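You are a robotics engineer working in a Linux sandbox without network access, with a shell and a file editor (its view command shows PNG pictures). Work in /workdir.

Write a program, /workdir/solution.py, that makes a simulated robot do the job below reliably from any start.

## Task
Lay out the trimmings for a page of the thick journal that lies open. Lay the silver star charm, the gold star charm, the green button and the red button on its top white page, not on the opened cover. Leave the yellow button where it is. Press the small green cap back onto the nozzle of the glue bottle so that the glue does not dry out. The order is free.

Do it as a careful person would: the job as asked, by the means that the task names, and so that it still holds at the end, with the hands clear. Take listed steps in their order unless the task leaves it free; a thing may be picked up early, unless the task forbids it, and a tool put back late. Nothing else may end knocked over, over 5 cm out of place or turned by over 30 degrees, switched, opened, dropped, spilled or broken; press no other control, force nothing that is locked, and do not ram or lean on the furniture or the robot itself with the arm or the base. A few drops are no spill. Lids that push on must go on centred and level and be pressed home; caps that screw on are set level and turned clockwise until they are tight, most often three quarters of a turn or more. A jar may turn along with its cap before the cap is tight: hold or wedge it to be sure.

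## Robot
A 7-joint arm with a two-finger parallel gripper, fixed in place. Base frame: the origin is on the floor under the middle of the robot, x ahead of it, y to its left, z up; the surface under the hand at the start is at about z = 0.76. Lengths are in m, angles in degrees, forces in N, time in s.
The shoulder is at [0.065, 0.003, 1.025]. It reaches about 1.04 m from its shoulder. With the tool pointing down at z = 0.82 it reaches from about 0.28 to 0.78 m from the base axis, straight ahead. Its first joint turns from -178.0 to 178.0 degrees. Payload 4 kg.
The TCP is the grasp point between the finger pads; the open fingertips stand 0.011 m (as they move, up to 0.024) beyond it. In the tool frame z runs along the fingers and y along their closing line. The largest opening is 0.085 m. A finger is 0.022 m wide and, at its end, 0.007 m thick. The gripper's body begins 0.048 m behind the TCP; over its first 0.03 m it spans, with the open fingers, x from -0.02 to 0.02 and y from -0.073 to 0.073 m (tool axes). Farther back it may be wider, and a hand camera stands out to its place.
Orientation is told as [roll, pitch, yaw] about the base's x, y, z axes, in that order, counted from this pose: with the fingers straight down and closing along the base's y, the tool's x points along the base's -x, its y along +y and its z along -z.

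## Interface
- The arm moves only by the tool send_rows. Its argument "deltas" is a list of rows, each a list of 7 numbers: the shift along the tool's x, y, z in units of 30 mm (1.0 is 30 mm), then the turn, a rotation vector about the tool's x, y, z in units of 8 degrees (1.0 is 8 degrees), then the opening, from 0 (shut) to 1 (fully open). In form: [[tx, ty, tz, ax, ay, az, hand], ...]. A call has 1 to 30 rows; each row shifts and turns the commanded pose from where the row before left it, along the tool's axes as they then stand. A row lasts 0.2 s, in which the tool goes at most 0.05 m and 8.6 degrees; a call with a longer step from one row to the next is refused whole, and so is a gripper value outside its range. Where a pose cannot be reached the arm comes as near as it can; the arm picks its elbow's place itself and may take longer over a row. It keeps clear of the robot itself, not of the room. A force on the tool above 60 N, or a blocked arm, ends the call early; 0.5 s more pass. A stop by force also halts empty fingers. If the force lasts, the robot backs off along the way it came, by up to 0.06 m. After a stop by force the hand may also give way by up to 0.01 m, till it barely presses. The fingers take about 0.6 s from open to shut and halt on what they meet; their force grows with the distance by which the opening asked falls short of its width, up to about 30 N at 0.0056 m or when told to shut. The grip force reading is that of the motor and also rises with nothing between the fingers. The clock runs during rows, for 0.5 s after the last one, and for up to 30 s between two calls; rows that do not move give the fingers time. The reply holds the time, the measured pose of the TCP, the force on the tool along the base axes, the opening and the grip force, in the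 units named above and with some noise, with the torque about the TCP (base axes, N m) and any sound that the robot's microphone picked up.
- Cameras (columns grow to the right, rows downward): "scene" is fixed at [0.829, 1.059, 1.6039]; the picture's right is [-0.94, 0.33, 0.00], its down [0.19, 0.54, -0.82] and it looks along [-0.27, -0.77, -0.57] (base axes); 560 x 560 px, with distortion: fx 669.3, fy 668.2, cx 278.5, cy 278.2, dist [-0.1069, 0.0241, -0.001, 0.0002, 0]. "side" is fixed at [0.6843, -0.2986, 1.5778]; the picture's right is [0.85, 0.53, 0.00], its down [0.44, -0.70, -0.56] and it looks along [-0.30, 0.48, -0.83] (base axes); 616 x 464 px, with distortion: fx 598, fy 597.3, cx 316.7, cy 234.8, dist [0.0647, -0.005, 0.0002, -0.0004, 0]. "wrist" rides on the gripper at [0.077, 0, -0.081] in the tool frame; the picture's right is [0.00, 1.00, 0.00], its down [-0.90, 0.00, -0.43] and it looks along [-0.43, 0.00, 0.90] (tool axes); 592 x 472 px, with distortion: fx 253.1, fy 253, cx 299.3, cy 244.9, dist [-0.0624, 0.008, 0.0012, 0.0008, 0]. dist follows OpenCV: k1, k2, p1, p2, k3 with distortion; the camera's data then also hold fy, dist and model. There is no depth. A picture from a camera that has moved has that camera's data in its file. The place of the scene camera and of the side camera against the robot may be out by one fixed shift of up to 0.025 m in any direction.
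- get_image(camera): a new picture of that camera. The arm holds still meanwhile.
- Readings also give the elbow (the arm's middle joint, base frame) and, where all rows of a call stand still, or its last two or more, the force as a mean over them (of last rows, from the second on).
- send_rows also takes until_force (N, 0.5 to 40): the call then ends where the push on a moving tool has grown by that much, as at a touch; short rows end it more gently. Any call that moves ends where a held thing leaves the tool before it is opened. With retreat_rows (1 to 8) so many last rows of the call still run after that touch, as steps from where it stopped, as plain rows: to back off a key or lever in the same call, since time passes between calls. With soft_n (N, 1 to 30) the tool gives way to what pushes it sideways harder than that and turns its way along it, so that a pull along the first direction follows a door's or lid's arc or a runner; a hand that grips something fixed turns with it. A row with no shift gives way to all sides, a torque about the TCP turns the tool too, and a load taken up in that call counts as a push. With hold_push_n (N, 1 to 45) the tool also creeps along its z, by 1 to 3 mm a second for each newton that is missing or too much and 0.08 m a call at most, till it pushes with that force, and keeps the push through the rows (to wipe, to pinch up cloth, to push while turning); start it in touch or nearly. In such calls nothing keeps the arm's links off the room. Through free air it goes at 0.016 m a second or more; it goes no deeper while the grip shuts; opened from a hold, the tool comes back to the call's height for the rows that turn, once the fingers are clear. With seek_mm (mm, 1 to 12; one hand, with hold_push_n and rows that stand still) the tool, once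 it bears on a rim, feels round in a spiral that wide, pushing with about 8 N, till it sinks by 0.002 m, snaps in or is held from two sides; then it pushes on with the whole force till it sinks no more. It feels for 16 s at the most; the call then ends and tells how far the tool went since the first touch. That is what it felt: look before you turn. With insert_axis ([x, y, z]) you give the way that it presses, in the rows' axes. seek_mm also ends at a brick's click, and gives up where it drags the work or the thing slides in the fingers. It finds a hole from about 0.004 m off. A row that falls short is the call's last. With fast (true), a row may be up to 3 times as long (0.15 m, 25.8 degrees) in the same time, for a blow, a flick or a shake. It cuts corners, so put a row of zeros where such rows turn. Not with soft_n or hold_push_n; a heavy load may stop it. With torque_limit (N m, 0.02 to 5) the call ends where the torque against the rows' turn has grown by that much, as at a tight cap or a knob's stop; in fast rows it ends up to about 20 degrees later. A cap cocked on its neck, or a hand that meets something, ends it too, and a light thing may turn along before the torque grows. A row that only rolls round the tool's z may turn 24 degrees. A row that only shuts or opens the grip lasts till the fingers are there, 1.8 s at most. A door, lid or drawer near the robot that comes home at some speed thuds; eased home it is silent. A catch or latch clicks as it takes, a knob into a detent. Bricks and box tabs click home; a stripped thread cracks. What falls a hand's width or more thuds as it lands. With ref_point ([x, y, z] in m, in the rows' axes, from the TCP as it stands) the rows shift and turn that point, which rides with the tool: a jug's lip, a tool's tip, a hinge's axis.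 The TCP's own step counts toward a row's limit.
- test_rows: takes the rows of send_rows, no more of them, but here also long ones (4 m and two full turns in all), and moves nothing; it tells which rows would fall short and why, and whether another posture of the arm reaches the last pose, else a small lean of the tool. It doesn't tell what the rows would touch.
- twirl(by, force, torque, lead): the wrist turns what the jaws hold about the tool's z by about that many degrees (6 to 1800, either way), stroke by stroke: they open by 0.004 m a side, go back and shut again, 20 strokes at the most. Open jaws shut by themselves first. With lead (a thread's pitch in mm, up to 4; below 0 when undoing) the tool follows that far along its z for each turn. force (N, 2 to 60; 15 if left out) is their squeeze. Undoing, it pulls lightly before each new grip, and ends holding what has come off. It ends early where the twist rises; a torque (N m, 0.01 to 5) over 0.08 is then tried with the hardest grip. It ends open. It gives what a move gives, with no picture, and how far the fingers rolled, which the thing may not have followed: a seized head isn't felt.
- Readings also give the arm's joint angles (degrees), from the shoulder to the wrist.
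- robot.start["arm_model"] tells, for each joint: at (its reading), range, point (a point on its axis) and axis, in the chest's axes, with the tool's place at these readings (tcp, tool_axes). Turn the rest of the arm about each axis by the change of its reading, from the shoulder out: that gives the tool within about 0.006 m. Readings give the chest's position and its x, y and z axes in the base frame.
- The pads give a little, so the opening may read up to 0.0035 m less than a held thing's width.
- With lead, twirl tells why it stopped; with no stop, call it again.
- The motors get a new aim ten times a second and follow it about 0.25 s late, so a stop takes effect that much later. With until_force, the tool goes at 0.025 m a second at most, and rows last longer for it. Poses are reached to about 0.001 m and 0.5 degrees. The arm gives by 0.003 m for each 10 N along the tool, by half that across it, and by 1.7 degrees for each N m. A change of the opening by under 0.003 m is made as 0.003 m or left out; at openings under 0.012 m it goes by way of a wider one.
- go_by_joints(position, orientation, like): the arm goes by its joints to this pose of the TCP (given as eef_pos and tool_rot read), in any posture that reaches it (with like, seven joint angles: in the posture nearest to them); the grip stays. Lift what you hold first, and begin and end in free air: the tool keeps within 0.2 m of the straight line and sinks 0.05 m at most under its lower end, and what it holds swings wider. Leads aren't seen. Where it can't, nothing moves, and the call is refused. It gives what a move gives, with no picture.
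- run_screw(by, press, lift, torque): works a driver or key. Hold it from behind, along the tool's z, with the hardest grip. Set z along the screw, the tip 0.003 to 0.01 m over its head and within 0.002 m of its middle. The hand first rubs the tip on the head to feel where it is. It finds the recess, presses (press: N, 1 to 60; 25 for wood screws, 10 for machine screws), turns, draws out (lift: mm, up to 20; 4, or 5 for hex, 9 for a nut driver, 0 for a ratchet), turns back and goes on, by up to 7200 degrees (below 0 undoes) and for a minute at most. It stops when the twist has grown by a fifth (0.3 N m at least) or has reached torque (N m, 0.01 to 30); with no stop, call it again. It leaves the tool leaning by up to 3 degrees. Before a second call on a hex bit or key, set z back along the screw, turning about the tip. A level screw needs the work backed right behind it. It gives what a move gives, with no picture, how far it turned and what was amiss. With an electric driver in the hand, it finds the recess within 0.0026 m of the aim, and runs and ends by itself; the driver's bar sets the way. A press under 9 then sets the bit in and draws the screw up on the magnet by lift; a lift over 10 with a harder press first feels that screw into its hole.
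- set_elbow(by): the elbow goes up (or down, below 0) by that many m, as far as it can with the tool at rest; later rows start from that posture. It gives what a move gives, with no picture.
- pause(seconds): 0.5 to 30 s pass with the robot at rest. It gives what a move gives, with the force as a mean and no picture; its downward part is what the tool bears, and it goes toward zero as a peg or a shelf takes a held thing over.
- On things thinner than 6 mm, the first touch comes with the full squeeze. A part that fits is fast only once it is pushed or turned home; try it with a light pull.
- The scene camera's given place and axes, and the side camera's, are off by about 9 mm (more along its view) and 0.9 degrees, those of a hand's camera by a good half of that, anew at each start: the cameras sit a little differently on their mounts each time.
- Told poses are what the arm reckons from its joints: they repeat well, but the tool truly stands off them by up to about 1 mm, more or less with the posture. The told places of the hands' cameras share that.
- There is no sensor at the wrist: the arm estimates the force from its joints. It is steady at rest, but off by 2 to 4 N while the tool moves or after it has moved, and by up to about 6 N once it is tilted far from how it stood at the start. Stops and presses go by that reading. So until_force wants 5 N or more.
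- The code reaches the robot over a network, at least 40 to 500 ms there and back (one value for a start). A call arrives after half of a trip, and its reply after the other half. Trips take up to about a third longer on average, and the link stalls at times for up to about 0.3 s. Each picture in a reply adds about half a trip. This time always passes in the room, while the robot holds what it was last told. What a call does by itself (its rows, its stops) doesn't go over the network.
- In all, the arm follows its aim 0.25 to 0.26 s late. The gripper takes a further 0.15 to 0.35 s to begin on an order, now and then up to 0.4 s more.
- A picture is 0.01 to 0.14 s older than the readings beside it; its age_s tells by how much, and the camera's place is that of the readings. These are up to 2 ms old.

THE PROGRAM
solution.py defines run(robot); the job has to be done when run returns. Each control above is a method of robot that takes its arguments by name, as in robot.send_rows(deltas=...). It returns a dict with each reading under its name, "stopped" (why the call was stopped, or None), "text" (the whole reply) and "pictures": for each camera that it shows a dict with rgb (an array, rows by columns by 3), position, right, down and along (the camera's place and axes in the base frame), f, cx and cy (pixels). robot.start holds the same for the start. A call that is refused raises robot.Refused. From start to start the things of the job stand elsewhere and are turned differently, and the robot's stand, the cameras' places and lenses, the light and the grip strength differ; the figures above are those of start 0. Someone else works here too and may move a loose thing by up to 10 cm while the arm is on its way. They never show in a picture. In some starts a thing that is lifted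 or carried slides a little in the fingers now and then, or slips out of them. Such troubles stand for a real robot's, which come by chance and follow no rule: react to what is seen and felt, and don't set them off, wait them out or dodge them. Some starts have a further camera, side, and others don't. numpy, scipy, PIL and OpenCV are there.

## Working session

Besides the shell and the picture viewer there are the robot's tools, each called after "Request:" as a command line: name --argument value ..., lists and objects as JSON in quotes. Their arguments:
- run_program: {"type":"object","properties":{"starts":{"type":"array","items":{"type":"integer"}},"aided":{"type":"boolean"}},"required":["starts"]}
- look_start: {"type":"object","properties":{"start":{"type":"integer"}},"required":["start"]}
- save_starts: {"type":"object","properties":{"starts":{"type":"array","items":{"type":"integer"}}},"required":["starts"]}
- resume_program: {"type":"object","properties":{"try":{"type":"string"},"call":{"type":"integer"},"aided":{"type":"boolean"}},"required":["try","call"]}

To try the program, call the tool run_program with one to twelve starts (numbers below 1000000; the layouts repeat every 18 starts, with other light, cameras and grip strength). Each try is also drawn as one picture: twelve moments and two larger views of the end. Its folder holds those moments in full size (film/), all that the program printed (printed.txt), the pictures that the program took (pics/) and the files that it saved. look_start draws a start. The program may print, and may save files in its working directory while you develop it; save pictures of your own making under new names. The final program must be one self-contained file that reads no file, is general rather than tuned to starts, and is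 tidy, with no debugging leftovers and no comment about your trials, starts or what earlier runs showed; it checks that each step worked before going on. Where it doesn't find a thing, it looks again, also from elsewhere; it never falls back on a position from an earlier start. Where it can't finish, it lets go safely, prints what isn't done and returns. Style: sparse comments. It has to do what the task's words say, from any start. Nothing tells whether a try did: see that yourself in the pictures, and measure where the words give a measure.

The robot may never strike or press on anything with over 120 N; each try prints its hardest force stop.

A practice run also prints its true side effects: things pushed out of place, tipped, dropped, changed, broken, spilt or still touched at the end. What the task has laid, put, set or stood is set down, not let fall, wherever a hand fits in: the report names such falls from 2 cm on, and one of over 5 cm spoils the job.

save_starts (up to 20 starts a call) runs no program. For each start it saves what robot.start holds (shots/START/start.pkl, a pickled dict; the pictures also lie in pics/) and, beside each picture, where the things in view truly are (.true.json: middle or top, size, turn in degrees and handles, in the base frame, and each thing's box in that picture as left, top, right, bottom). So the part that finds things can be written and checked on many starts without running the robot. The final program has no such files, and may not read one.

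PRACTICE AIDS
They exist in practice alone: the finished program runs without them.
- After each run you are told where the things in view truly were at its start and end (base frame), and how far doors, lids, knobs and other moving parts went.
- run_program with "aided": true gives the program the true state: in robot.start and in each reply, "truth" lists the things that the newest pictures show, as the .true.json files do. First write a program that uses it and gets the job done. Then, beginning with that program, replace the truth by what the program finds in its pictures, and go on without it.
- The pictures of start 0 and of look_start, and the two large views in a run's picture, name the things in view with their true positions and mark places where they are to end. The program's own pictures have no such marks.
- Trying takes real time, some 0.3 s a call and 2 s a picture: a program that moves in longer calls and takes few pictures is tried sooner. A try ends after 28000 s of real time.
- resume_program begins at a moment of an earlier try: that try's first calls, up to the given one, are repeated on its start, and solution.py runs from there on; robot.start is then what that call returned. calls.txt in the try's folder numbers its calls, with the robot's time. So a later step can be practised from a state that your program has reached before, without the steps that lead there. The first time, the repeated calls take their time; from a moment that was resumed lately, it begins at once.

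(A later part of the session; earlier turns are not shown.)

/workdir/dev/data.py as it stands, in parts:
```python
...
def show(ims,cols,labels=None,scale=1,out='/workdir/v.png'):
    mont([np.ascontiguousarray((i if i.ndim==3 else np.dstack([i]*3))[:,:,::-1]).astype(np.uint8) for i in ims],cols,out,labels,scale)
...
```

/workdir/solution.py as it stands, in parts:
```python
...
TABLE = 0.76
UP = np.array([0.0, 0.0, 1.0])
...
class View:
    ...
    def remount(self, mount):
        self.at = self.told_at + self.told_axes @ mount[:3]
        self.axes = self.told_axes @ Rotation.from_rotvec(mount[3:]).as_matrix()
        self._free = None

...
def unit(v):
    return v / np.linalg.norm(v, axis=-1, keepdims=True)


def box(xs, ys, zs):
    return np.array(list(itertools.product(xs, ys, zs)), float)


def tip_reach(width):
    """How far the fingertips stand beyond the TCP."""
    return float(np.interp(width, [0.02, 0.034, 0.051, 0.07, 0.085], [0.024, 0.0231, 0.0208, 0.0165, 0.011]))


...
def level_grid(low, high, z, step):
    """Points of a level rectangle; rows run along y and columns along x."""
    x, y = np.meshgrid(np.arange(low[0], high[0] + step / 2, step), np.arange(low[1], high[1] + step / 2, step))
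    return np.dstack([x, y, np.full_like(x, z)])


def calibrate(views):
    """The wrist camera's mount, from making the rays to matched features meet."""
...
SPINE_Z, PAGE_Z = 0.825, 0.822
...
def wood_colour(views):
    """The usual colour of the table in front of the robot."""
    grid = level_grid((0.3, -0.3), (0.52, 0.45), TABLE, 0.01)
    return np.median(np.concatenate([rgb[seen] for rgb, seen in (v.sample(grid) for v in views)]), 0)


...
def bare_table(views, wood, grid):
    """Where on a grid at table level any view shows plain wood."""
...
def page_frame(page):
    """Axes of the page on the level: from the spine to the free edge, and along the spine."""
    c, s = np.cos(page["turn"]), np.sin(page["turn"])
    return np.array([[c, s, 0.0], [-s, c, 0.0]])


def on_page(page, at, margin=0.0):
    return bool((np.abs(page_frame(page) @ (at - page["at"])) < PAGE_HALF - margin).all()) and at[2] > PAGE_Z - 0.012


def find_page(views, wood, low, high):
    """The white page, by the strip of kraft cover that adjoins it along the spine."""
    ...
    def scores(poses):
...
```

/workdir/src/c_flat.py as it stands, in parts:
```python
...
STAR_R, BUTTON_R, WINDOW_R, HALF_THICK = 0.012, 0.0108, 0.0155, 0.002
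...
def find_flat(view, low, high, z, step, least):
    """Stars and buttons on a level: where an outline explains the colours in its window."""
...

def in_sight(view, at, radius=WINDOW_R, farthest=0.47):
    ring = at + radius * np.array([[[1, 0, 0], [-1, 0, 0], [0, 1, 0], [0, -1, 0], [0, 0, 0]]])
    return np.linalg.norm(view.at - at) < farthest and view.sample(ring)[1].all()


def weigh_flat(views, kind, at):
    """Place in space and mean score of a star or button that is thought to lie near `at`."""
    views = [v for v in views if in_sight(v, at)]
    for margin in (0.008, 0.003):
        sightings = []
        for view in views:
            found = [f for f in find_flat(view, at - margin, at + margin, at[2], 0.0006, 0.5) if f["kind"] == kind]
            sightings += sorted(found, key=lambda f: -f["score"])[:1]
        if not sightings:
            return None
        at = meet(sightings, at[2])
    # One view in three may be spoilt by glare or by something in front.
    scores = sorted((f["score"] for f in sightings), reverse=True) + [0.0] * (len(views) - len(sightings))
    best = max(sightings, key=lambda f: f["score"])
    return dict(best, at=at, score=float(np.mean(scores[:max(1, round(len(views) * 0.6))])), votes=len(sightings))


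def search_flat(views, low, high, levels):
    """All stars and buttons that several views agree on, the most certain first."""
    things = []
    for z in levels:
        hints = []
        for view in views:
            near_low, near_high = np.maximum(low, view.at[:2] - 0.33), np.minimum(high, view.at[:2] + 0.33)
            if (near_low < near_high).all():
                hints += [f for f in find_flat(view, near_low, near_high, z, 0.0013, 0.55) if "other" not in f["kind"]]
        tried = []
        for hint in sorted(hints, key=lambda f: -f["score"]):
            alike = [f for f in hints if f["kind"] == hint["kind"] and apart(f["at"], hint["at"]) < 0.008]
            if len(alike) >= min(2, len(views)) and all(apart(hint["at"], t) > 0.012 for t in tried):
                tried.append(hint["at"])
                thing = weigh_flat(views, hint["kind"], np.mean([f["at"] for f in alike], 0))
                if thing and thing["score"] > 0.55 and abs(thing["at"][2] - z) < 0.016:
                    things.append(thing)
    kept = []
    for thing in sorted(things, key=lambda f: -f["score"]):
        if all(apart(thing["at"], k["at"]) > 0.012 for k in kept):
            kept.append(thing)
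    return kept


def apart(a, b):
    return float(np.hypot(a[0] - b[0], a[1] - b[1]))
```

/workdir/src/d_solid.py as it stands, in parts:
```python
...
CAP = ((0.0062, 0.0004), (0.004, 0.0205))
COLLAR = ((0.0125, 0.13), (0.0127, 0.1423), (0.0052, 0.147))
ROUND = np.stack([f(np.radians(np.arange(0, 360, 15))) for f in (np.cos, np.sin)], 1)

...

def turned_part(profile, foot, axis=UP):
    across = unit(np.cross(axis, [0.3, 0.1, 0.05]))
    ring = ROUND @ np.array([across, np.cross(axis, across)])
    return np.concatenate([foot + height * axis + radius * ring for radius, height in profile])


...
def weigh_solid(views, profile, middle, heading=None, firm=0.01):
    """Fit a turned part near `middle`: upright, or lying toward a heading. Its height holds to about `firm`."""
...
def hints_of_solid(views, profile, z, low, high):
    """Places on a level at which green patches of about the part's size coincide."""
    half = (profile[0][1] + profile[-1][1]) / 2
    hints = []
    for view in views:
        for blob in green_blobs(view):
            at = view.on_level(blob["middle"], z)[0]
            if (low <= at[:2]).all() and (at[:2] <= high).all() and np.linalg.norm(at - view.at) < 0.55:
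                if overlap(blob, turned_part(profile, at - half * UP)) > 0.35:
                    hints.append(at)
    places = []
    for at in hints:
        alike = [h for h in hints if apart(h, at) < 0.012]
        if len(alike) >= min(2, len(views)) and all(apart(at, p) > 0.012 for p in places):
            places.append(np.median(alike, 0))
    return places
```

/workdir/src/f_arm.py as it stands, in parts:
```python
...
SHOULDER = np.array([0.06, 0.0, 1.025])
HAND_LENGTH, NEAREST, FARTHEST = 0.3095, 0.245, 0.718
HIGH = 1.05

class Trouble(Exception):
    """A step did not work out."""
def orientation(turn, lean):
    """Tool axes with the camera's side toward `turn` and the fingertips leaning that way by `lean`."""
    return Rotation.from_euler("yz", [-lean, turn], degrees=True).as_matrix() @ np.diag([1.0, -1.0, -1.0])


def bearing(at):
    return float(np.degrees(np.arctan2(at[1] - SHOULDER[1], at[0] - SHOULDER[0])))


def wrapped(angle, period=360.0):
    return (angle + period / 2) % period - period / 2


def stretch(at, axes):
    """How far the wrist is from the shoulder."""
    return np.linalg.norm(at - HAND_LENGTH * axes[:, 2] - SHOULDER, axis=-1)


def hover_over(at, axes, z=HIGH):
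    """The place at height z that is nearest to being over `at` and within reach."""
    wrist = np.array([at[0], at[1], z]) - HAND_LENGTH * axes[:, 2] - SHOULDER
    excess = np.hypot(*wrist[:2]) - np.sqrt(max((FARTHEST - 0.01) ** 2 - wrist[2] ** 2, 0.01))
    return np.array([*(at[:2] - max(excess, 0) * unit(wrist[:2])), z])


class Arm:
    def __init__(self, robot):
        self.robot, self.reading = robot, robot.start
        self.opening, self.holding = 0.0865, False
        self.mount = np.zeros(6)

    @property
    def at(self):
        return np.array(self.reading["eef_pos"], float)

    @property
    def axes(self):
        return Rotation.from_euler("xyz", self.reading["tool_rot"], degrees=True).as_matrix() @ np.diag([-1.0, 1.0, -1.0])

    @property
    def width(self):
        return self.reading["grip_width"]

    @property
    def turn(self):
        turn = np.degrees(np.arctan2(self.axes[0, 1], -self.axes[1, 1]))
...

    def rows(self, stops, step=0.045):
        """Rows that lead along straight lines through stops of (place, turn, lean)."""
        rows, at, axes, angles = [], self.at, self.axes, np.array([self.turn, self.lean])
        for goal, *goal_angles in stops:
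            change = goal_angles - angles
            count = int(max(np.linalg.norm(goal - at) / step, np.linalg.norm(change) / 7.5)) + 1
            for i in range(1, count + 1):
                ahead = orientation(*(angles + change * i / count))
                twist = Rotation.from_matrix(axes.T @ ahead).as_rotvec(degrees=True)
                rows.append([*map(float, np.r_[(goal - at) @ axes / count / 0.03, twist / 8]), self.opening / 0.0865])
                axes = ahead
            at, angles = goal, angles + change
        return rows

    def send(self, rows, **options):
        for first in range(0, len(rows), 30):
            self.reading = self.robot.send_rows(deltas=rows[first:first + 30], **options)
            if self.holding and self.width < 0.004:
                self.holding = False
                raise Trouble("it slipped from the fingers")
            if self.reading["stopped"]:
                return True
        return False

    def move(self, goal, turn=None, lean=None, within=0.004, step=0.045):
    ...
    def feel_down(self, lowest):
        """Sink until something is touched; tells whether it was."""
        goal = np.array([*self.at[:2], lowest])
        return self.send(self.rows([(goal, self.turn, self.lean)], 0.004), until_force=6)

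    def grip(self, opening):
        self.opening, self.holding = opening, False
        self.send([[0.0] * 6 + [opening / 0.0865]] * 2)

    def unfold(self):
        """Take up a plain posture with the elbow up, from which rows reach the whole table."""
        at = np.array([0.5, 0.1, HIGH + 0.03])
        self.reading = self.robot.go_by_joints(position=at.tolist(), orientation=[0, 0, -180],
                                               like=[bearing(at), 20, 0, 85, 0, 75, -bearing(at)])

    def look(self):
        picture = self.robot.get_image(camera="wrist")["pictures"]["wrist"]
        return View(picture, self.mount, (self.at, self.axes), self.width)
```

Request:
run_program --starts '[2]' --aided true

```text
start 2: the program ran to its end; ended at 44 s after 13 calls; force stops 0; side effects: none; picture: runs/007_start2/film.png
truly, at the start (base frame, m): star charm middle [0.482, -0.186, 0.761], turned 9.0 degrees; journal's first page top [0.715, 0.171, 0.822], turned -142.0 degrees; button middle [0.474, -0.112, 0.762], turned -71.0 degrees; button middle [0.386, -0.248, 0.762], turned -161.0 degrees; star charm middle [0.294, 0.028, 0.761], turned 99.0 degrees; glue bottle middle [0.366, 0.039, 0.845], turned -74.0 degrees; glue cap middle [0.42, -0.105, 0.771], turned -90.0 degrees; button middle [0.485, -0.255, 0.762], turned -90.0 degrees; kelp chipboard shape middle [0.6, -0.111, 0.775], turned -90.0 degrees; sailing boat chipboard shape middle [0.598, -0.067, 0.775], turned -90.0 degrees; starfish sticker middle [0.621, -0.192, 0.774], its own corners [[0.601, -0.166, 0.774], [0.601, -0.218, 0.774], [0.651, -0.218, 0.774], [0.651, -0.166, 0.774]], 100% lying open; kelp sticker middle [0.593, -0.254, 0.774], its own corners [[0.579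, -0.225, 0.774], [0.579, -0.282, 0.774], [0.607, -0.282, 0.774], [0.607, -0.225, 0.774]], 100% lying open; lighthouse chipboard shape middle [0.612, -0.03, 0.775], turned -90.0 degrees; fair winds sticker middle [0.626, -0.254, 0.774], its own corners [[0.614, -0.225, 0.774], [0.614, -0.282, 0.774], [0.638, -0.282, 0.774], [0.638, -0.225, 0.774]], 100% lying open; seahorse chipboard shape middle [0.61, -0.001, 0.775], turned -90.0 degrees; herring sticker middle [0.67, -0.255, 0.774], its own corners [[0.646, -0.227, 0.774], [0.646, -0.283, 0.774], [0.694, -0.283, 0.774], [0.694, -0.227, 0.774]], 100% lying open
truly, at the end (base frame, m): star charm middle [0.482, -0.186, 0.761], turned 9.0 degrees; journal's first page top [0.715, 0.171, 0.822], turned -142.0 degrees; button middle [0.474, -0.112, 0.762], turned -71.0 degrees; button middle [0.386, -0.248, 0.762], turned -161.0 degrees; star charm middle [0.294, 0.028, 0.761], turned 99.0 degrees; glue bottle middle [0.366, 0.039, 0.845], turned -74.0 degrees; seahorse chipboard shape middle [0.61, -0.001, 0.775], turned -90.0 degrees; lighthouse chipboard shape middle [0.612, -0.03, 0.775], turned -90.0 degrees; glue cap middle [0.42, -0.105, 0.771], turned -90.0 degrees; sailing boat chipboard shape middle [0.598, -0.067, 0.775], turned -90.0 degrees; first journal insert middle [0.72, 0.176, 0.817], turned to -0.0 degrees (shut 0.0, open 180.0); second journal insert middle [0.72, 0.174, 0.806], turned to -0.0 degrees (shut 0.0, open 175.0); kelp chipboard shape middle [0.6, -0.111, 0.775], turned -90.0 degrees; third journal insert middle [0.718, 0.171, 0.794], turned to -0.0 degrees (shut 0.0, open 160.0); journal middle [0.715, 0.178, 0.78], turned -157.0 degrees; jellyfish chipboard shape middle [0.705,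 -0.008, 0.775], turned -90.0 degrees
truly, parts that move: first journal insert turns from 0 (shut) to 180 (open) degrees: -0 at the start, -0 to -0 on the way, -0 at the end; second journal insert turns from 0 (shut) to 175 (open) degrees: -0 at the start, -0 to -0 on the way, -0 at the end; third journal insert turns from 0 (shut) to 160 (open) degrees: -0 at the start, -0 to -0 on the way, -0 at the end; journal cover turns from 0 (shut) to 190 (open) degrees: 186 at the start, 186 to 186 on the way, 186 at the end
{'stopped': None, 'text': 'every row is in reach', 'every row is in reach': ''}
{'stopped': None, 'text': 'every row is in reach', 'every row is in reach': ''}
{'stopped': None, 'text': 'every row is in reach', 'every row is in reach': ''}
{'stopped': None, 'text': 'every row is in reach', 'every row is in reach': ''}
{'stopped': None, 'text': 'every row is in reach', 'every row is in reach': ''}
{'stopped': None, 'text': 'every row is in reach', 'every row is in reach': ''}
[-9.5, 15.8, -31.0, 89.6, 8.1, 76.6, 147.8] 170.30052360329475 -0.10000137079126399 [0.45   0.1002 1.0502]
[28.4, 13.4, 18.0, 90.8, -4.2, 76.6, -160.0] -150.2 0.10000000000000002 [0.4497 0.1006 1.0501]
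[13.9, 32.0, -24.1, 138.9, 174.6, 73.3, -166.6] 30.786727038963193 83.70460632943522 [0.5497 0.3001 1.0497]
[-66.3, 62.0, -70.4, 117.8, 150.9, -59.5, -59.7] 100.21422368712305 84.00613159327162 [0.351  0.1486 1.0491]
[-117.0, -42.1, -82.8, 88.9, 138.1, -95.5, -148.6] -0.1999999999999602 0.0 [0.4499 0.0997 1.0497] 43.5
```

```bash
cd /workdir; python - <<'E'
import re
p='src/f_arm.py'; s=open(p).read()
s=s.replace('''        self.mount = np.zeros(6)

''','''        self.mount, self.turn, self.snapped = np.zeros(6), 0.0, False

''')
s=s.replace('''    @property
    def turn(self):
        turn = np.degrees(np.arctan2(self.axes[0, 1], -self.axes[1, 1]))
        expected = bearing(self.at) + self.reading["joint angles"][6]
        return expected + wrapped(turn - expected)

''','')
s=s.replace('''        for first in range(0, len(rows), 30):
            self.reading = self.robot.send_rows(deltas=rows[first:first + 30], **options)
''','''        for first in range(0, len(rows), 23):
            self.reading = self.robot.send_rows(deltas=rows[first:first + 23], **options)
            self.turn += wrapped(np.degrees(np.arctan2(self.axes[0, 1], -self.axes[1, 1])) - self.turn)
            self.snapped |= any(sound in self.reading["text"].partition("heard")[2] for sound in ("snap", "click"))
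''')
s=s.replace('''-bearing(at)])
''','''-bearing(at)])
        self.turn = 0.0
''')
open(p,'w').write(s)
p='src/d_solid.py'; s=open(p).read()
s=s.replace('''ROUND = np.stack''','''CAPPED = COLLAR + ((0.004, 0.1735),)
ROUND = np.stack''')
s=s.replace('''    places = []
    for at in hints:
        alike = [h for h in hints if apart(h, at) < 0.012]
        if len(alike) >= min(2, len(views)) and all(apart(at, p) > 0.012 for p in places):
            places.append(np.median(alike, 0))
    return places
''','''    places = []
    for at in hints:
        if all(apart(at, p) > 0.008 for p in places):
            places.append(np.median([h for h in hints if apart(h, at) < 0.012], 0))
    return places


def find_bottle(views, profile, low, high):
    z = TABLE + (profile[0][1] + profile[-1][1]) / 2
    firm = 0.01 if len(views) > 1 else 0.0005
    found = [weigh_solid(views, profile, at, firm=firm) for at in hints_of_solid(views, profile, z, low, high)]
    found = [f for f in found if f and f["score"] > 0.8 and abs(f["at"][2] - z) < 0.008]
    return max(found, key=lambda f: f["score"] + 0.02 * f["votes"], default=None)


def weigh_cap(views, at, firm=0.01):
    """The cap near `at`, which is a point of the surface that it stands or lies on."""
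    found = [weigh_solid(views, CAP, at + 0.0105 * UP, firm=firm)]
    if not found[0] or found[0]["score"] < 0.85:
        found += [weigh_solid(views, CAP, at + 0.005 * UP, h, firm) for h in np.radians([0, 60, 120, 180, 240, 300])]
    best = max(filter(None, found), key=lambda f: f["score"], default=None)
    if best and best["score"] > 0.75:
        return dict(best, kind="cap", floor=best["at"][2] - (0.0105 if best["heading"] is None else 0.005))
    return None


def search_cap(views, low, high, levels):
    found = [weigh_cap(views, at - 0.008 * UP) for z in levels for at in hints_of_solid(views, CAP, z + 0.008, low, high)]
    found = [f for f in found if f and f["votes"] >= min(2, len(views)) and TABLE - 0.006 < f["floor"] < 0.86]
    return sorted(found, key=lambda f: -f["score"])[:1]
''')
s=s.replace("def turned_part(profile, foot, axis=UP):","def turned_part(profile, foot, axis=UP):")
open(p,'w').write(s)
p='src/c_flat.py'; s=open(p).read()
s=s.replace("farthest=0.47","farthest=0.5")
s=s.replace('''    return dict(best, at=at, score=float(np.mean(scores[:max(1, round(len(views) * 0.6))])), votes=len(sightings))''','''    return dict(best, at=at, floor=at[2] - HALF_THICK, votes=len(sightings),
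                score=float(np.mean(scores[:max(1, round(len(views) * 0.6))])))''')
s=s.replace('''    for z in levels:
        hints = []''','''    for z in np.add(levels, HALF_THICK):
        hints = []''')
s=s.replace('''                if thing and thing["score"] > 0.55 and abs(thing["at"][2] - z) < 0.016:
                    things.append(thing)''','''                printed_on_blue = thing and thing["outer"][2] > 1.2 * thing["outer"][0]
                if thing and thing["score"] > 0.66 and abs(thing["at"][2] - z) < 0.016 and not printed_on_blue:
                    things.append(thing)''')
open(p,'w').write(s)
E
cat > src/g_plan.py <<'E'


# ---------------------------------------------------------------- choosing a way in

@functools.lru_cache(None)
def hand_points(width):
    """Points of the hand's underside in the tool frame."""
    tip, half = tip_reach(width), width / 2

    def plate(x, y, z, step=0.009):
        return box(*(np.linspace(a, b, int((b - a) / step) + 2) for a, b in (x, y)), (z,))

    disc = plate((-0.04, 0.04), (0, 0.04), -0.065)
    disc[:, :2] *= np.minimum(1, 0.04 / np.maximum(np.hypot(disc[:, 0], disc[:, 1]), 1e-6))[:, None]
    points = np.concatenate([
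        plate((-0.011, 0.011), (half, half + 0.0075), tip, 0.004),
        plate((-0.008, 0.008), (half + 0.007, half + 0.013), tip - 0.008),
        plate((-0.013, 0.013), (half, half + 0.017), tip - 0.024),
        plate((-0.02, 0.02), (half, half + 0.023), tip - 0.04),
        plate((-0.02, 0.02), (half + 0.02, half + 0.04), -0.035),
        plate((-0.02, 0.02), (0.04, 0.058 + 0.35 * half), -0.05), disc,
        plate((-0.058, -0.03), (0, 0.02), -0.085),
        plate((0.06, 0.104), (0, 0.022), -0.072, 0.015),
        plate((0.03, 0.085), (0, 0.049), -0.135, 0.015),
        *(plate((-0.058, 0.05), (0, 0.045), z, 0.025) for z in (-0.14, -0.19, -0.25, -0.32))])
    return np.r_[points, points * (1, -1, 1)]


def gap_to_bottle(points, bottle):
    radius = np.interp(points[..., 2], [0.885, 0.9, 0.91, 0.915], [0.019, 0.014, 0.014, 0.007])
    beside = np.linalg.norm(points[..., :2] - bottle[:2], axis=-1) - radius
    return np.maximum(beside, points[..., 2] - 0.936).min(-1)


def gap_to_thing(points, thing):
    radius, height = (0.007, 0.021) if thing["kind"] == "cap" and thing["heading"] is None else (0.012, 0.005)
    beside = np.linalg.norm(points[..., :2] - thing["at"][:2], axis=-1) - radius
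    return np.maximum(beside, points[..., 2] - thing["floor"] - height).min(-1)


def gap_to_journal(points, page):
    u, w = np.moveaxis((points - page["at"]) @ page_frame(page).T, -1, 0)
    top = np.interp(u, [-0.19, -0.06, 0.06], [0.818, 0.828, 0.858])
    return np.max([np.abs(u + 0.052) - 0.13, np.abs(w) - 0.104, points[..., 2] - top], 0).min(-1)


def clutter_around(views, wood, thing):
    """A function that tells how far points are from whatever covers the table beside a thing."""
    step = 0.001
    grid = level_grid(thing["at"][:2] - 0.08, thing["at"][:2] + 0.08, TABLE + HALF_THICK, step)
    bare = cv2.morphologyEx(np.uint8(bare_table(views, wood, grid)), cv2.MORPH_OPEN, np.ones((7, 7), np.uint8))
    bare[np.linalg.norm(grid[:, :, :2] - thing["at"][:2], axis=2) < 0.014] = 1
    bare = cv2.morphologyEx(bare, cv2.MORPH_CLOSE, np.ones((5, 5), np.uint8))
    distance = (cv2.distanceTransform(bare, cv2.DIST_L2, 5) - cv2.distanceTransform(1 - bare, cv2.DIST_L2, 5)) * step

    def gap(points):
        cells = np.clip(((points[..., :2] - grid[0, 0, :2]) / step).round().astype(int), 0, len(grid) - 1)
        return np.maximum(distance[cells[..., 1], cells[..., 0]], points[..., 2] - TABLE - 0.014).min(-1)

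    return gap


def ways_in(tips, width, turns, leans, shifts, bottle, obstacles, preference):
    """Poses that bring the fingers' lowest corner to the height of `tips`, around that place, the best first.

    `obstacles` are pairs of a gap function and the gap that is wanted."""
    turn, lean, shift = box(turns, leans, shifts).T
    axes = orientation(turn, lean)
    ahead = np.c_[np.cos(np.radians(turn)), np.sin(np.radians(turn)), 0 * turn]
    goal = tips + shift[:, None] * ahead - tip_reach(width) * axes[:, :, 2] + 0.011 * np.abs(axes[:, 2:, 0]) * UP
    hand = np.einsum("nij,pj->npi", axes, hand_points(width))
    cost = preference(turn, lean, shift) + np.maximum(np.abs(turn - bearing(tips)) - 120, 0) / 60
    usable = (stretch(goal, axes) > NEAREST) & (stretch(goal + NEAR * UP, axes) < FARTHEST)
    for gap, wanted in obstacles:
        cost += 3 * np.maximum(1 - gap(goal[:, None] + hand) / wanted, 0) ** 2
    if bottle is not None:
        hover = np.array([hover_over(g, a) for g, a in zip(goal, axes)])
        way = [goal] + [goal + NEAR * UP + part * (hover - goal - NEAR * UP) for part in (0.15, 0.3, 0.45)]
        gaps = np.min([gap_to_bottle(place[:, None] + hand, bottle) for place in way], 0)
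        cost += 8 * np.maximum(1 - gaps / 0.016, 0) ** 2 + 0.3 * np.maximum(1 - gaps / 0.05, 0)
        usable &= gaps > 0.003
    return [dict(goal=goal[i], turn=turn[i], lean=lean[i], shift=shift[i], cost=cost[i])
            for i in np.argsort(cost) if usable[i]]
E
python - <<'E'
p='/workdir/src/f_arm.py'; s=open(p).read()
s=s.replace('''    return Rotation.from_euler("yz", [-lean, turn], degrees=True).as_matrix() @''','''    angles = np.stack([-np.asarray(lean), turn], -1)
    return Rotation.from_euler("yz", angles, degrees=True).as_matrix() @''')
s=s.replace("at - HAND_LENGTH * axes[:, 2] - SHOULDER, axis=-1","at - HAND_LENGTH * axes[..., 2] - SHOULDER, axis=-1")
s=s.replace("HIGH = 1.05","HIGH, NEAR = 1.05, 0.045")
open(p,'w').write(s)
E
cat > src/h_job.py <<'E'


# ---------------------------------------------------------------- the job

WANTED = ("star", "star", "green button", "red button")
AREA = np.array([0.2, -0.6]), np.array([0.95, 0.7])
LEVELS = (TABLE, TABLE + 0.015, 0.8, PAGE_Z)
SURVEY = ((0.5, 0.3, -90, 0), (0.48, 0.05, -90, 0), (0.48, -0.2, -90, 0), (0.42, -0.2, 0, 0), (0.44, -0.3, 90, 0),
          (0.48, -0.05, 90, 0), (0.48, 0.2, 90, 0), (0.42, 0.42, 90, 0), (0.38, 0.36, 0, 20), (0.38, 0.1, 0, 20),
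          (0.66, 0.15, 0, 25))
SPOTS = box((-0.023, 0.023), (-0.046, 0.0, 0.046), (0,))[:, :2]
CAP_SEAT, NOZZLE_TIP = TABLE + 0.1535, TABLE + 0.17


class Job:
    def __init__(self, robot):
        self.arm = Arm(robot)
        self.views, self.things, self.laid = [], [], []
        self.wood = self.page = self.bottle = self.taken = None
        self.capped = False

    # ---- looking

    def survey(self, levels, shift=(0, 0), z=HIGH):
        arm, views = self.arm, []
        for x, y, turn, lean in SURVEY:
            arm.move(hover_over(np.add((x, y), shift), orientation(turn, lean), z), turn, lean, within=0.02)
            views.append(arm.look())
        if not arm.mount.any():
            mount = calibrate(views)
            if mount is None:
                raise Trouble("the camera could not be calibrated")
            arm.mount, self.wood = mount, wood_colour(views)
            for view in views:
                view.remount(mount)
        self.views = views
        self.notice_page(views, *AREA)
        self.take_stock(views, *AREA, levels)

    def look_around(self, at, levels=LEVELS, radius=0.17):
        arm, views = self.arm, []
        side = 1 if arm.turn > bearing(at) else -1
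        for turn, lean in ((100 * side, 5), (0, 20), (-100 * side, 5)):
            turn += bearing(at)
            spot = SHOULDER[:2] + unit(at[:2] - SHOULDER[:2]) * max(apart(at, SHOULDER), 0.3)
            arm.move(hover_over(spot, orientation(turn, lean)), turn, lean, within=0.02)
            views.append(arm.look())
        self.views = self.views[-20:] + views
        low, high = np.maximum(at[:2] - radius, AREA[0]), np.minimum(at[:2] + radius, AREA[1])
        if self.page is not None and apart(self.page["at"], at) < 0.2:
            self.notice_page(views, self.page["at"][:2] - 0.11, self.page["at"][:2] + 0.11)
        self.take_stock(views, low, high, levels)

    def notice_page(self, views, low, high):
        page = find_page(views, self.wood, low, high)
        if page and page["score"] > 0.8:
            self.page = page
            return True
        return False

    def notice_bottle(self, views):
        """Update the bottle's place; tells whether it was seen."""
        found = find_bottle(views, CAPPED if self.capped else COLLAR, *AREA)
        if found:
            self.bottle = found["at"]
        return bool(found)

    def take_stock(self, views, low, high, levels):
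        """Replace what is known of a region by what the views show."""
        found = search_flat(views, low, high, levels)
        if not self.capped:
            found += search_cap(views, low, high, levels)
        self.notice_bottle(views)

        def stale(thing):
            inside = (low <= thing["at"][:2]).all() and (thing["at"][:2] <= high).all()
            searched = min(abs(thing["floor"] - z) for z in levels) < 0.016
            return inside and searched or any(apart(thing["at"], f["at"]) < 0.012 for f in found)

        self.things = [t for t in self.things if not stale(t)] + found
        for thing in found:
            if thing["floor"] < TABLE + 0.006:
                thing["at"][2] += TABLE - thing["floor"]
                thing["floor"] = TABLE

    def spot_place(self, spot):
        return self.page["at"] + spot @ page_frame(self.page)

    def is_laid(self, thing):
        return any(kind == thing["kind"] and apart(self.spot_place(spot), thing["at"]) < 0.02
                   for kind, spot in self.laid) and on_page(self.page, thing["at"], 0.016)

    def loose(self, kind):
        things = [t for t in self.things if t["kind"] == kind and not self.is_laid(t)]
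        return max(things, key=lambda t: t["score"] + 0.2 * (t["floor"] == TABLE), default=None)

    def missing(self):
        kinds = list(WANTED)
        for kind, _ in self.laid:
            kinds.remove(kind)
        return kinds

    # ---- moving things

    def choose(self, ways):
        """The best way that the robot confirms it can go."""
        for way in ways[:12]:
            angles = way["turn"], way["lean"]
            stops = [hover_over(way["goal"], orientation(*angles)), way["goal"] + NEAR * UP, way["goal"]]
            rows = self.arm.rows([(stop, *angles) for stop in stops], 0.1, 30)
            if "every row is in reach" in self.arm.robot.test_rows(deltas=rows)["text"]:
                return way
        raise Trouble("no way to reach it")

    def hover(self, way):
        self.arm.move(hover_over(way["goal"], orientation(way["turn"], way["lean"])), way["turn"], way["lean"], 0.01)

    def rise(self):
        arm = self.arm
        if arm.at[2] < HIGH - 0.05:
            if arm.at[2] < 0.9:
                arm.move(arm.at + NEAR * UP, within=0.02, step=0.02)
            arm.move(hover_over(arm.at, arm.axes), within=0.03)

    def turns_at(self, at, step=6):
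        return bearing(at) + np.arange(-150, 151, step)

    def neighbours(self, at, but=None):
        return [(functools.partial(gap_to_thing, thing=t), 0.004) for t in self.things
                if t is not but and apart(t["at"], at) < 0.08]

    def way_to_grasp(self, thing, width):
        at, is_cap = thing["at"], thing["kind"] == "cap"
        obstacles = self.neighbours(at, thing)
        if thing["floor"] == TABLE:
            obstacles.append((clutter_around(self.views, self.wood, thing), 0.004))
        if thing["floor"] < TABLE + 0.025 and self.page is not None:
            obstacles.append((functools.partial(gap_to_journal, page=self.page), 0.008))

        def preference(turn, lean, shift):
            cost = np.abs(turn - self.arm.turn) / 900 + (shift / 0.006) ** 2 * 0.4 + np.abs(lean) / 40
            if is_cap:
                over_nozzle = np.array([*self.bottle[:2], NOZZLE_TIP + 0.04])
                axes = orientation(np.full_like(lean, bearing(over_nozzle)), lean)
                return cost + 100 * (stretch(over_nozzle - 0.03 * axes[:, :, 2] + 0.012 * UP, axes) > FARTHEST)
            cost += ((0.011 - shift * np.sign(lean)) * np.sin(np.radians(lean)) / 0.0018) ** 2
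            if thing["kind"] == "star":
                cost += (wrapped(turn + 90 - thing["turn"], 36) / 12) ** 2 + (np.abs(shift) > 0.004)
            return cost

        tips = np.array([*at[:2], thing["floor"] + (0.005 if is_cap else 0)])
        leans = (-12, -6, 0, 6, 12, 18, 24) if is_cap else (-12, -8, -4, 0, 4, 8, 12)
        shifts = (-0.006, -0.003, 0, 0.003, 0.006)
        return self.choose(ways_in(tips, width, self.turns_at(at), leans, shifts, self.bottle, obstacles, preference))

    def find_again(self, view, thing, radius):
        """The thing in a single view, on the level that it is known to be on."""
        if thing["kind"] == "cap":
            at = np.array([*thing["at"][:2], thing["floor"]])
            hints = hints_of_solid([view], CAP, thing["at"][2], at[:2] - radius, at[:2] + radius)
            found = [weigh_cap([view], h * (1, 1, 0) + thing["floor"] * UP, 0.0003) for h in hints]
        else:
            found = find_flat(view, thing["at"] - radius, thing["at"] + radius, thing["at"][2], 0.0005, 0.5)
        found = [f for f in found if f and f["kind"] == thing["kind"]]
        return max(found, key=lambda f: f["score"], default=None)

    def approach(self, thing, width):
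        """Come to just above a thing; returns the way in, aimed by a close look."""
        arm = self.arm
        for _ in range(3):
            way, bottle = self.way_to_grasp(thing, width), self.bottle
            self.hover(way)
            self.notice_bottle([arm.look()])
            if bottle is not None and apart(bottle, self.bottle) < 0.003 or self.bottle is None:
                break
        arm.opening = width
        arm.move(way["goal"] + NEAR * UP, within=0.002)
        seen = self.find_again(arm.look(), thing, 0.008)
        if seen is None:
            raise Trouble(f"the {thing['kind']} is not where it was")
        way["goal"] = way["goal"] + (seen["at"] - thing["at"]) * (1, 1, 0)
        thing["at"] = np.array([*seen["at"][:2], thing["at"][2]])
        return way

    def pick(self, thing):
        arm, is_cap = self.arm, thing["kind"] == "cap"
        way = self.approach(thing, 0.022 if is_cap else 0.029)
        arm.move(way["goal"] + (0.022 if is_cap else 0.009) * UP, within=0.0006, step=0.02)
        if is_cap:
            if arm.feel_down(way["goal"][2]):
                raise Trouble("a finger met something")
        elif not arm.feel_down(way["goal"][2] - 0.006) or arm.at[2] > way["goal"][2] + 0.0025:
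            raise Trouble("the fingers did not get down beside it")
        arm.grip(0)
        self.things = [t for t in self.things if t is not thing]
        if not (0.007 < arm.width < 0.015 if is_cap else 0.016 < arm.width < 0.025):
            arm.grip(0.029)
            raise Trouble(f"the {thing['kind']} was not caught")
        arm.holding = True
        self.taken = dict(way, goal=arm.at, kind=thing["kind"], held=(thing["at"] - arm.at) @ arm.axes)
        self.rise()

    def release(self):
        self.arm.grip(self.arm.width + 0.007)
        self.rise()

    def put_back(self):
        """Set what is held down where it was taken."""
        self.hover(self.taken)
        self.arm.move(self.taken["goal"] + NEAR * UP)
        self.arm.feel_down(self.taken["goal"][2] - 0.005)
        self.release()

    def way_to_page(self):
        others = [t["at"] for t in self.things] + [self.spot_place(spot) for _, spot in self.laid]
        free = [s for s in SPOTS if all(apart(self.spot_place(s), at) > 0.032 for at in others)]
        if not free:
            raise Trouble("no room on the page")
        spot = min(free, key=lambda s: apart(self.spot_place(s), SHOULDER))
        at = self.spot_place(spot)
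        ways = ways_in(at, 0.029, self.turns_at(at, 10), np.arange(0, 25, 3), (0,), self.bottle, self.neighbours(at),
                       lambda turn, lean, _: np.abs(turn - bearing(at)) / 200 + lean / 10)
        return spot, self.choose(ways)

    def lay(self):
        arm = self.arm
        for _ in range(3):
            (spot, way), page, bottle = self.way_to_page(), self.page, self.bottle
            self.hover(way)
            view = arm.look()
            self.notice_bottle([view])
            if not self.notice_page([view], page["at"][:2] - 0.11, page["at"][:2] + 0.11):
                self.look_around(page["at"], LEVELS[-1:])
            elif apart(page["at"], self.page["at"]) < 0.008 and (bottle is None or apart(bottle, self.bottle) < 0.01):
                break
        else:
            raise Trouble("the page is not in sight")
        arm.move(way["goal"] + NEAR * UP, within=0.002)
        if not arm.feel_down(way["goal"][2] - 0.01):
            raise Trouble("the page was not felt")
        self.release()
        self.laid.append((self.taken["kind"], spot))
        self.things.append(dict(kind=self.taken["kind"], at=self.spot_place(spot) + HALF_THICK * UP, floor=PAGE_Z, score=0))

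    def check_page(self):
        """Keep as laid only what is seen on the page."""
        self.look_around(self.page["at"], LEVELS[-1:], 0.11)
        self.laid = [(kind, spot) for kind, spot in self.laid if any(
            t["kind"] == kind and apart(t["at"], self.spot_place(spot)) < 0.02 and self.is_laid(t) for t in self.things)]

    # ---- the cap

    def over_nozzle(self, turn, height):
        """Where the TCP is when the held cap's rim is on the bottle's axis at that height."""
        axes = orientation(turn, self.taken["lean"])
        return np.array([*self.bottle[:2], height + 0.0105]) - axes @ self.taken["held"]

    def measure_bottle(self, turn):
        arm, lean = self.arm, self.taken["lean"]
        for _ in range(3):
            views, before = [], self.bottle
            for t in (turn + (90 if arm.turn > turn else -90), turn):
                goal = self.over_nozzle(t, NOZZLE_TIP + 0.025)
                arm.move(hover_over(goal, orientation(t, lean), goal[2]), t, lean, within=0.004)
                views.append(arm.look())
            if not self.notice_bottle(views):
                self.rise()
                self.look_around(before, LEVELS[:1])
            elif apart(before, self.bottle) < 0.01:
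                return
        raise Trouble("the bottle is not in sight")

    def press(self, most):
        """Push down in small steps until the cap snaps home, then take the load off."""
        arm, touch = self.arm, self.arm.at
        rest, steps = arm.reading["force"][2], 0
        down = [*(-0.0012 * UP @ arm.axes / 0.03), 0, 0, 0, arm.opening / 0.0865]
        while not arm.snapped and arm.reading["force"][2] - rest < most and steps < 18:
            arm.send([down])
            steps += 1
        if steps:
            arm.send([[*(-np.array(down[:3])), *down[3:]]] * steps)

    def cap_bottle(self):
        arm = self.arm
        turn = bearing(self.bottle)
        self.measure_bottle(turn)
        arm.move(self.over_nozzle(turn, NOZZLE_TIP + 0.006), within=0.0006, step=0.02)
        arm.snapped = False
        seat = self.over_nozzle(turn, CAP_SEAT)[2]
        if not arm.feel_down(seat - 0.008) or arm.at[2] > seat + 0.007:
            raise Trouble("the cap did not go over the nozzle")
        self.press(28)
        arm.grip(0.026)
        arm.move(arm.at + 0.035 * UP)
        arm.grip(0.0865)
        view = arm.look()
        self.capped = True
        self.rise()

    def finish(self):
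        self.arm.move([0.45, 0.1, HIGH], 0, 0, within=0.02)

    def seek(self, kind):
        """The thing of that kind that is still to be moved, looking for it again if need be."""
        if self.loose(kind) is None:
            self.survey(LEVELS, (0.04, 0.06), HIGH - 0.03)
        if self.loose(kind) is None:
            raise Trouble(f"no {kind} was found")
        return self.loose(kind)

    def attempt(self, kind):
        thing = self.seek(kind)
        try:
            self.pick(thing)
            self.cap_bottle() if kind == "cap" else self.lay()
        except Trouble as trouble:
            print(f"{kind}: {trouble}")
            where = self.arm.at
            self.rise()
            if self.arm.holding:
                self.put_back()
                where = thing["at"]
            self.arm.opening = 0.0865
            self.look_around(where)


def run(robot):
    job = Job(robot)
    job.arm.unfold()
    job.survey(LEVELS[:1])
    for _ in range(12):
        if not job.missing():
            job.check_page()
            if not job.missing():
                break
        job.attempt(job.missing()[0])
    for _ in range(4):
        if not job.capped:
            job.attempt("cap")
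    job.finish()
E
python - <<'E'
p='/workdir/src/f_arm.py'; s=open(p).read()
s=s.replace("def rows(self, stops, step=0.045):","def rows(self, stops, step=0.045, swing=7.5):").replace("np.linalg.norm(change) / 7.5","np.linalg.norm(change) / swing")
open(p,'w').write(s)
E
cat > dev/hook.py <<'E'


# ======== dev hook
import pickle, time, traceback
_LOG, _TXT = [], []
def _note(*a): _TXT.append(' '.join(str(np.round(x,4).tolist()) if isinstance(x,(np.ndarray,float,np.floating)) else str(x) for x in a))
def _wrap(cls,name,after):
    f=getattr(cls,name)
    def g(self,*a,**k):
        t=time.process_time()
        try: r=f(self,*a,**k)
        except Exception as e:
            _note('  !',name,repr(e)); raise
        after(self,r,a,k,time.process_time()-t); return r
    setattr(cls,name,g)
def _tr(r):
    return [(t['name'][:6],t.get('centre',t.get('top')),t.get('tilt')) for t in r.get('truth',[]) if t['name'] in('star charm','button','glue cap','glue bottle')]
def _st(a): 
    r=a.reading; return f"at {r['eef_pos']} turn {a.turn:.0f} lean {a.lean:.1f} w {r['grip_width']} F {r['force']} q {[round(x) for x in r['joint angles']]} t {r['time']} {(r['stopped'] or '')[:70]} {r['text'].partition('heard')[2][:30]}"
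_wrap(Arm,'send',lambda s,r,a,k,t:_note('    send',len(a[0]),k or '',_st(s)))
def _look(s,r,a,k,t):
    _LOG.append(dict(rgb=r.rgb,told_at=r.told_at,told_axes=r.told_axes,focal=r.focal,middle=r.middle,dist=r.dist,tool=r.tool,width=r.width,mount=s.mount,time=s.reading['time'])); _note('   look',len(_LOG)-1)
_wrap(Arm,'look',_look)
_wrap(Job,'take_stock',lambda s,r,a,k,t:_note('stock',f'{t:.1f}s',[(x['kind'],x['at'].round(4).tolist(),round(x['score'],2),x.get('heading')) for x in s.things],'bottle',s.bottle))
_wrap(Job,'notice_page',lambda s,r,a,k,t:_note('page',f'{t:.1f}s',r,s.page and (s.page['at'].round(4).tolist(),round(np.degrees(s.page['turn'])),round(s.page['score'],2))))
_wrap(Job,'notice_bottle',lambda s,r,a,k,t:_note('  bottle',r,s.bottle))
_wrap(Job,'choose',lambda s,r,a,k,t:_note('  way',r['goal'],r['turn'],r['lean'],r['shift'],'cost',r['cost'],'rank',[w is r for w in a[0]].index(True)))
_wrap(Job,'find_again',lambda s,r,a,k,t:_note('  again',a[1]['kind'],r and (((r['at']-a[1]['at'])*1000).round(1).tolist(),round(r['score'],2))))
for _n in ('pick','lay','cap_bottle','check_page','put_back'): _wrap(Job,_n,lambda s,r,a,k,t,_n=_n:_note('DONE',_n,[k for k,_ in s.laid],s.arm.snapped))
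_run=run
def run(robot):
    try: _run(robot)
    except Exception: print(traceback.format_exc()[-900:])
    finally:
        open('log.txt','w').write('\n'.join(_TXT)+'\n'); pickle.dump(_LOG,open('views.pkl','wb'))
E
cat > mk.sh <<'E'
#!/bin/bash
cd /workdir; cat src/*.py > solution.py; for f in "$@"; do cat dev/$f.py >> solution.py; done; python -m py_compile solution.py && wc -l solution.py
E
chmod +x mk.sh; ./mk.sh hook
```

```text
1081 solution.py
```

Request:
run_program --starts '[0]'

```text
start 0: the program ran to its end; ended at 825 s after 378 calls; force stops 0; side effects: none; picture: runs/008_start0/film.png
truly, at the start (base frame, m): star charm middle [0.402, 0.028, 0.761], turned 16.0 degrees; journal's first page top [0.729, 0.163, 0.822], turned 162.0 degrees; button middle [0.469, -0.004, 0.762], turned 71.0 degrees; button middle [0.32, 0.214, 0.762], turned -123.0 degrees; star charm middle [0.329, 0.18, 0.761], turned 136.0 degrees; glue bottle middle [0.504, 0.405, 0.845], turned -77.0 degrees; glue cap middle [0.42, 0.211, 0.771], turned -90.0 degrees; button middle [0.485, 0.061, 0.762], turned -90.0 degrees
truly, at the end (base frame, m): star charm middle [0.709, 0.167, 0.824], turned 32.0 degrees; journal's first page top [0.729, 0.164, 0.822], turned 162.0 degrees; button middle [0.722, 0.212, 0.824], turned -168.0 degrees; button middle [0.738, 0.111, 0.824], turned -130.0 degrees; star charm middle [0.693, 0.124, 0.824], turned 64.0 degrees; glue bottle middle [0.503, 0.405, 0.845], turned -76.0 degrees; button middle [0.485, 0.061, 0.762], turned -90.0 degrees; glue cap middle [0.503, 0.405, 0.922], turned -161.0 degrees; seahorse chipboard shape middle [0.61, -0.051, 0.775], turned -90.0 degrees; lighthouse chipboard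 shape middle [0.612, -0.08, 0.775], turned -90.0 degrees; first journal insert middle [0.736, 0.162, 0.817], turned to -0.0 degrees (shut 0.0, open 180.0); second journal insert middle [0.734, 0.16, 0.806], turned to -0.0 degrees (shut 0.0, open 175.0); sailing boat chipboard shape middle [0.598, -0.117, 0.775], turned -90.0 degrees; third journal insert middle [0.731, 0.161, 0.794], turned to -0.0 degrees (shut 0.0, open 160.0); journal middle [0.735, 0.167, 0.78], turned 147.0 degrees; kelp chipboard shape middle [0.6, -0.161, 0.775], turned -90.0 degrees
truly, parts that move: first journal insert turns from 0 (shut) to 180 (open) degrees: -0 at the start, -0 to -0 on the way, -0 at the end; second journal insert turns from 0 (shut) to 175 (open) degrees: -0 at the start, -0 to -0 on the way, -0 at the end; third journal insert turns from 0 (shut) to 160 (open) degrees: -0 at the start, -0 to -0 on the way, -0 at the end; journal cover turns from 0 (shut) to 190 (open) degrees: 185.8 at the start, 185.8 to 185.8 on the way, 185.8 at the end; trinket box lid turns from 0 (shut) to 110 (open) degrees: -0 at the start, -0 to -0 on the way, -0 at the end
star: the star is not where it was
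red button: the red button is not where it was
star: the star is not where it was
star: the star is not where it was
star: the star is not where it was
star: the star is not where it was
star: the star is not where it was
star: the star is not where it was
```

```bash
cd /workdir; wc -l src/*; grep -v "    send" runs/008_start0/log.txt | grep -v "look" | cut -c1-420 | head -70
```

```text
   11 src/a_head.py
  140 src/b_view.py
  131 src/c_flat.py
  137 src/d_solid.py
   86 src/e_page.py
  117 src/f_arm.py
   83 src/g_plan.py
  341 src/h_job.py
 1046 total
page 9.4s True ([0.7284, 0.1585, 0.822], 162, 0.97)
  bottle True [0.5044, 0.4044, 0.898]
stock 16.4s [('yellow button', [0.4846, 0.0606, 0.762], 0.91, None), ('green button', [0.3198, 0.2139, 0.762], 0.9, None), ('red button', [0.4684, -0.0043, 0.762], 0.87, None), ('star', [0.3294, 0.1787, 0.762], 0.84, None), ('star', [0.4005, 0.028, 0.762], 0.81, None), ('cap', [0.4199, 0.2105, 0.7705], 0.91, None)] bottle [0.5044, 0.4044, 0.898]
  way [0.3294, 0.1787, 0.7834] -62.4357 0.0 0.0 cost 0.0717 rank 0
  bottle True [0.5043, 0.4042, 0.8985]
  again star None
  ! pick Trouble('the star is not where it was')
  bottle False [0.5043, 0.4042, 0.8985]
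stock 11.6s [('red button', [0.4684, -0.0043, 0.762], 0.87, None), ('green button', [0.3196, 0.2142, 0.762], 0.91, None), ('yellow button', [0.4846, 0.0605, 0.762], 0.89, None), ('star', [0.4007, 0.1727, 0.762], 0.86, None), ('star', [0.4006, 0.0271, 0.762], 0.83, None), ('cap', [0.4201, 0.2109, 0.7705], 0.91, None)] bottle [0.5043, 0.4042, 0.8985]
  way [0.4007, 0.1727, 0.7834] 86.8846 0.0 0.0 cost 0.0518 rank 0
  bottle False [0.5043, 0.4042, 0.8985]
  again star ([0.0, -0.5, 0.0], 0.88)
DONE pick [] False
  way [0.6926, 0.1215, 0.8454] 10.875 0.0 0.0 cost 0.0 rank 0
  bottle True [0.5047, 0.4043, 0.8985]
page 1.0s True ([0.7295, 0.1599, 0.822], 163, 0.99)
DONE lay ['star'] False
  way [0.4006, 0.0271, 0.7834] -1.4458 0.0 0.0 cost 0.0282 rank 0
  bottle False [0.5047, 0.4043, 0.8985]
  again star ([-0.5, 1.0, 0.0], 0.72)
DONE pick ['star'] False
  way [0.7076, 0.1667, 0.8454] 14.4382 0.0 0.0 cost 0.0 rank 0
  bottle True [0.5047, 0.4042, 0.8985]
page 1.0s True ([0.7298, 0.1601, 0.822], 163, 0.98)
DONE lay ['star', 'star'] False
  way [0.3196, 0.2142, 0.7834] 15.5279 0.0 0.0 cost 0.0014 rank 0
  bottle False [0.5047, 0.4042, 0.8985]
  again green button ([0.0, -0.5, 0.0], 0.57)
DONE pick ['star', 'star'] False
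  way [0.738, 0.1093, 0.8454] 9.1618 0.0 0.0 cost 0.0 rank 0
  bottle True [0.5046, 0.4044, 0.8985]
page 1.0s True ([0.7295, 0.1598, 0.822], 162, 0.98)
DONE lay ['star', 'star', 'green button'] False
  way [0.4684, -0.0043, 0.7834] 11.4018 0.0 0.0 cost 0.0027 rank 0
  bottle False [0.5046, 0.4044, 0.8985]
  again red button None
  ! pick Trouble('the red button is not where it was')
  bottle False [0.5046, 0.4044, 0.8985]
stock 6.3s [('cap', [0.4201, 0.2109, 0.7705], 0.91, None), ('star', [0.6939, 0.1228, 0.824], 0, None), ('star', [0.7078, 0.167, 0.824], 0, None), ('green button', [0.7375, 0.109, 0.824], 0, None), ('red button', [0.4685, -0.0039, 0.762], 0.92, None), ('yellow button', [0.4849, 0.0612, 0.762], 0.91, None)] bottle [0.5046, 0.4044, 0.8985]
  way [0.4685, -0.0039, 0.7834] -102.5423 0.0 0.0 cost 0.0019 rank 0
  bottle False [0.5046, 0.4044, 0.8985]
  again red button ([0.0, -0.5, 0.0], 0.68)
DONE pick ['star', 'star', 'green button'] False
  way [0.7215, 0.2106, 0.8454] 17.662 0.0 0.0 cost 0.0 rank 0
  bottle True [0.5046, 0.4043, 0.8985]
page 1.0s True ([0.7295, 0.1608, 0.822], 163, 0.98)
DONE lay ['star', 'star', 'green button', 'red button'] False
page 1.1s True ([0.7293, 0.1596, 0.822], 162, 0.95)
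  bottle False [0.5046, 0.4043, 0.8985]
stock 1.6s [('cap', [0.4201, 0.2109, 0.7705], 0.91, None), ('yellow button', [0.4849, 0.0612, 0.762], 0.91, None), ('red button', [0.722, 0.2116, 0.8244], 0.92, None), ('star', [0.6924, 0.1229, 0.824], 0.9, None), ('green button', [0.7379, 0.1101, 0.824], 0.82, None)] bottle [0.5046, 0.4043, 0.8985]
DONE check_page ['star', 'green button', 'red button'] False
page 7.4s True ([0.7288, 0.1598, 0.822], 162, 0.94)
  bottle True [0.5041, 0.4041, 0.898]
stock 50.8s [('yellow button', [0.4844, 0.0606, 0.762], 0.94, None), ('red button', [0.7217, 0.2116, 0.8249], 0.94, None), ('star', [0.6921, 0.1225, 0.8247], 0.88, None), ('green button', [0.7376, 0.1101, 0.8246], 0.85, None), ('star', [0.7077, 0.1653, 0.8238], 0.73, None), ('cap', [0.42, 0.2104, 0.7705], 0.93, None)] bottle [0.5041, 0.4041, 0.898]
  way [0.7077, 0.1653, 0.8452] 14.3135 0.0 0.0 cost 0.0531 rank 0
  bottle True [0.5046, 0.4043, 0.8985]
  again star None
  ! pick Trouble('the star is not where it was')
page 1.0s True ([0.7295, 0.1595, 0.822], 162, 0.95)
  bottle False [0.5046, 0.4043, 0.8985]
stock 5.2s [('yellow button', [0.4844, 0.0606, 0.762], 0.94, None), ('cap', [0.42, 0.2104, 0.7705], 0.93, None), ('red button', [0.7221, 0.2116, 0.8238], 0.93, None), ('star', [0.6922, 0.1226, 0.8244], 0.89, None), ('green button', [0.7377, 0.11, 0.8241], 0.85, None)] bottle [0.5046, 0.4043, 0.8985]
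page 7.1s True ([0.7287, 0.1595, 0.822], 162, 0.95)
  bottle True [0.504, 0.4042, 0.8983]
stock 40.0s [('red button', [0.7219, 0.2116, 0.8248], 0.94, None), ('yellow button', [0.4845, 0.0604, 0.762], 0.9, None), ('star', [0.692, 0.1226, 0.8248], 0.89, None), ('green button', [0.7378, 0.1102, 0.8244], 0.84, None), ('star', [0.7074, 0.1653, 0.8244], 0.71, None), ('cap', [0.4199, 0.2106, 0.7705], 0.93, None)] bottle [0.504, 0.4042, 0.8983]
  way [0.7074, 0.1653, 0.8458] 14.3224 0.0 0.0 cost 0.0191 rank 0
  bottle True [0.5047, 0.4042, 0.8985]
  again star None
  ! pick Trouble('the star is not where it was')
page 0.9s True ([0.7295, 0.1595, 0.822], 162, 0.96)
  bottle False [0.5047, 0.4042, 0.8985]
```

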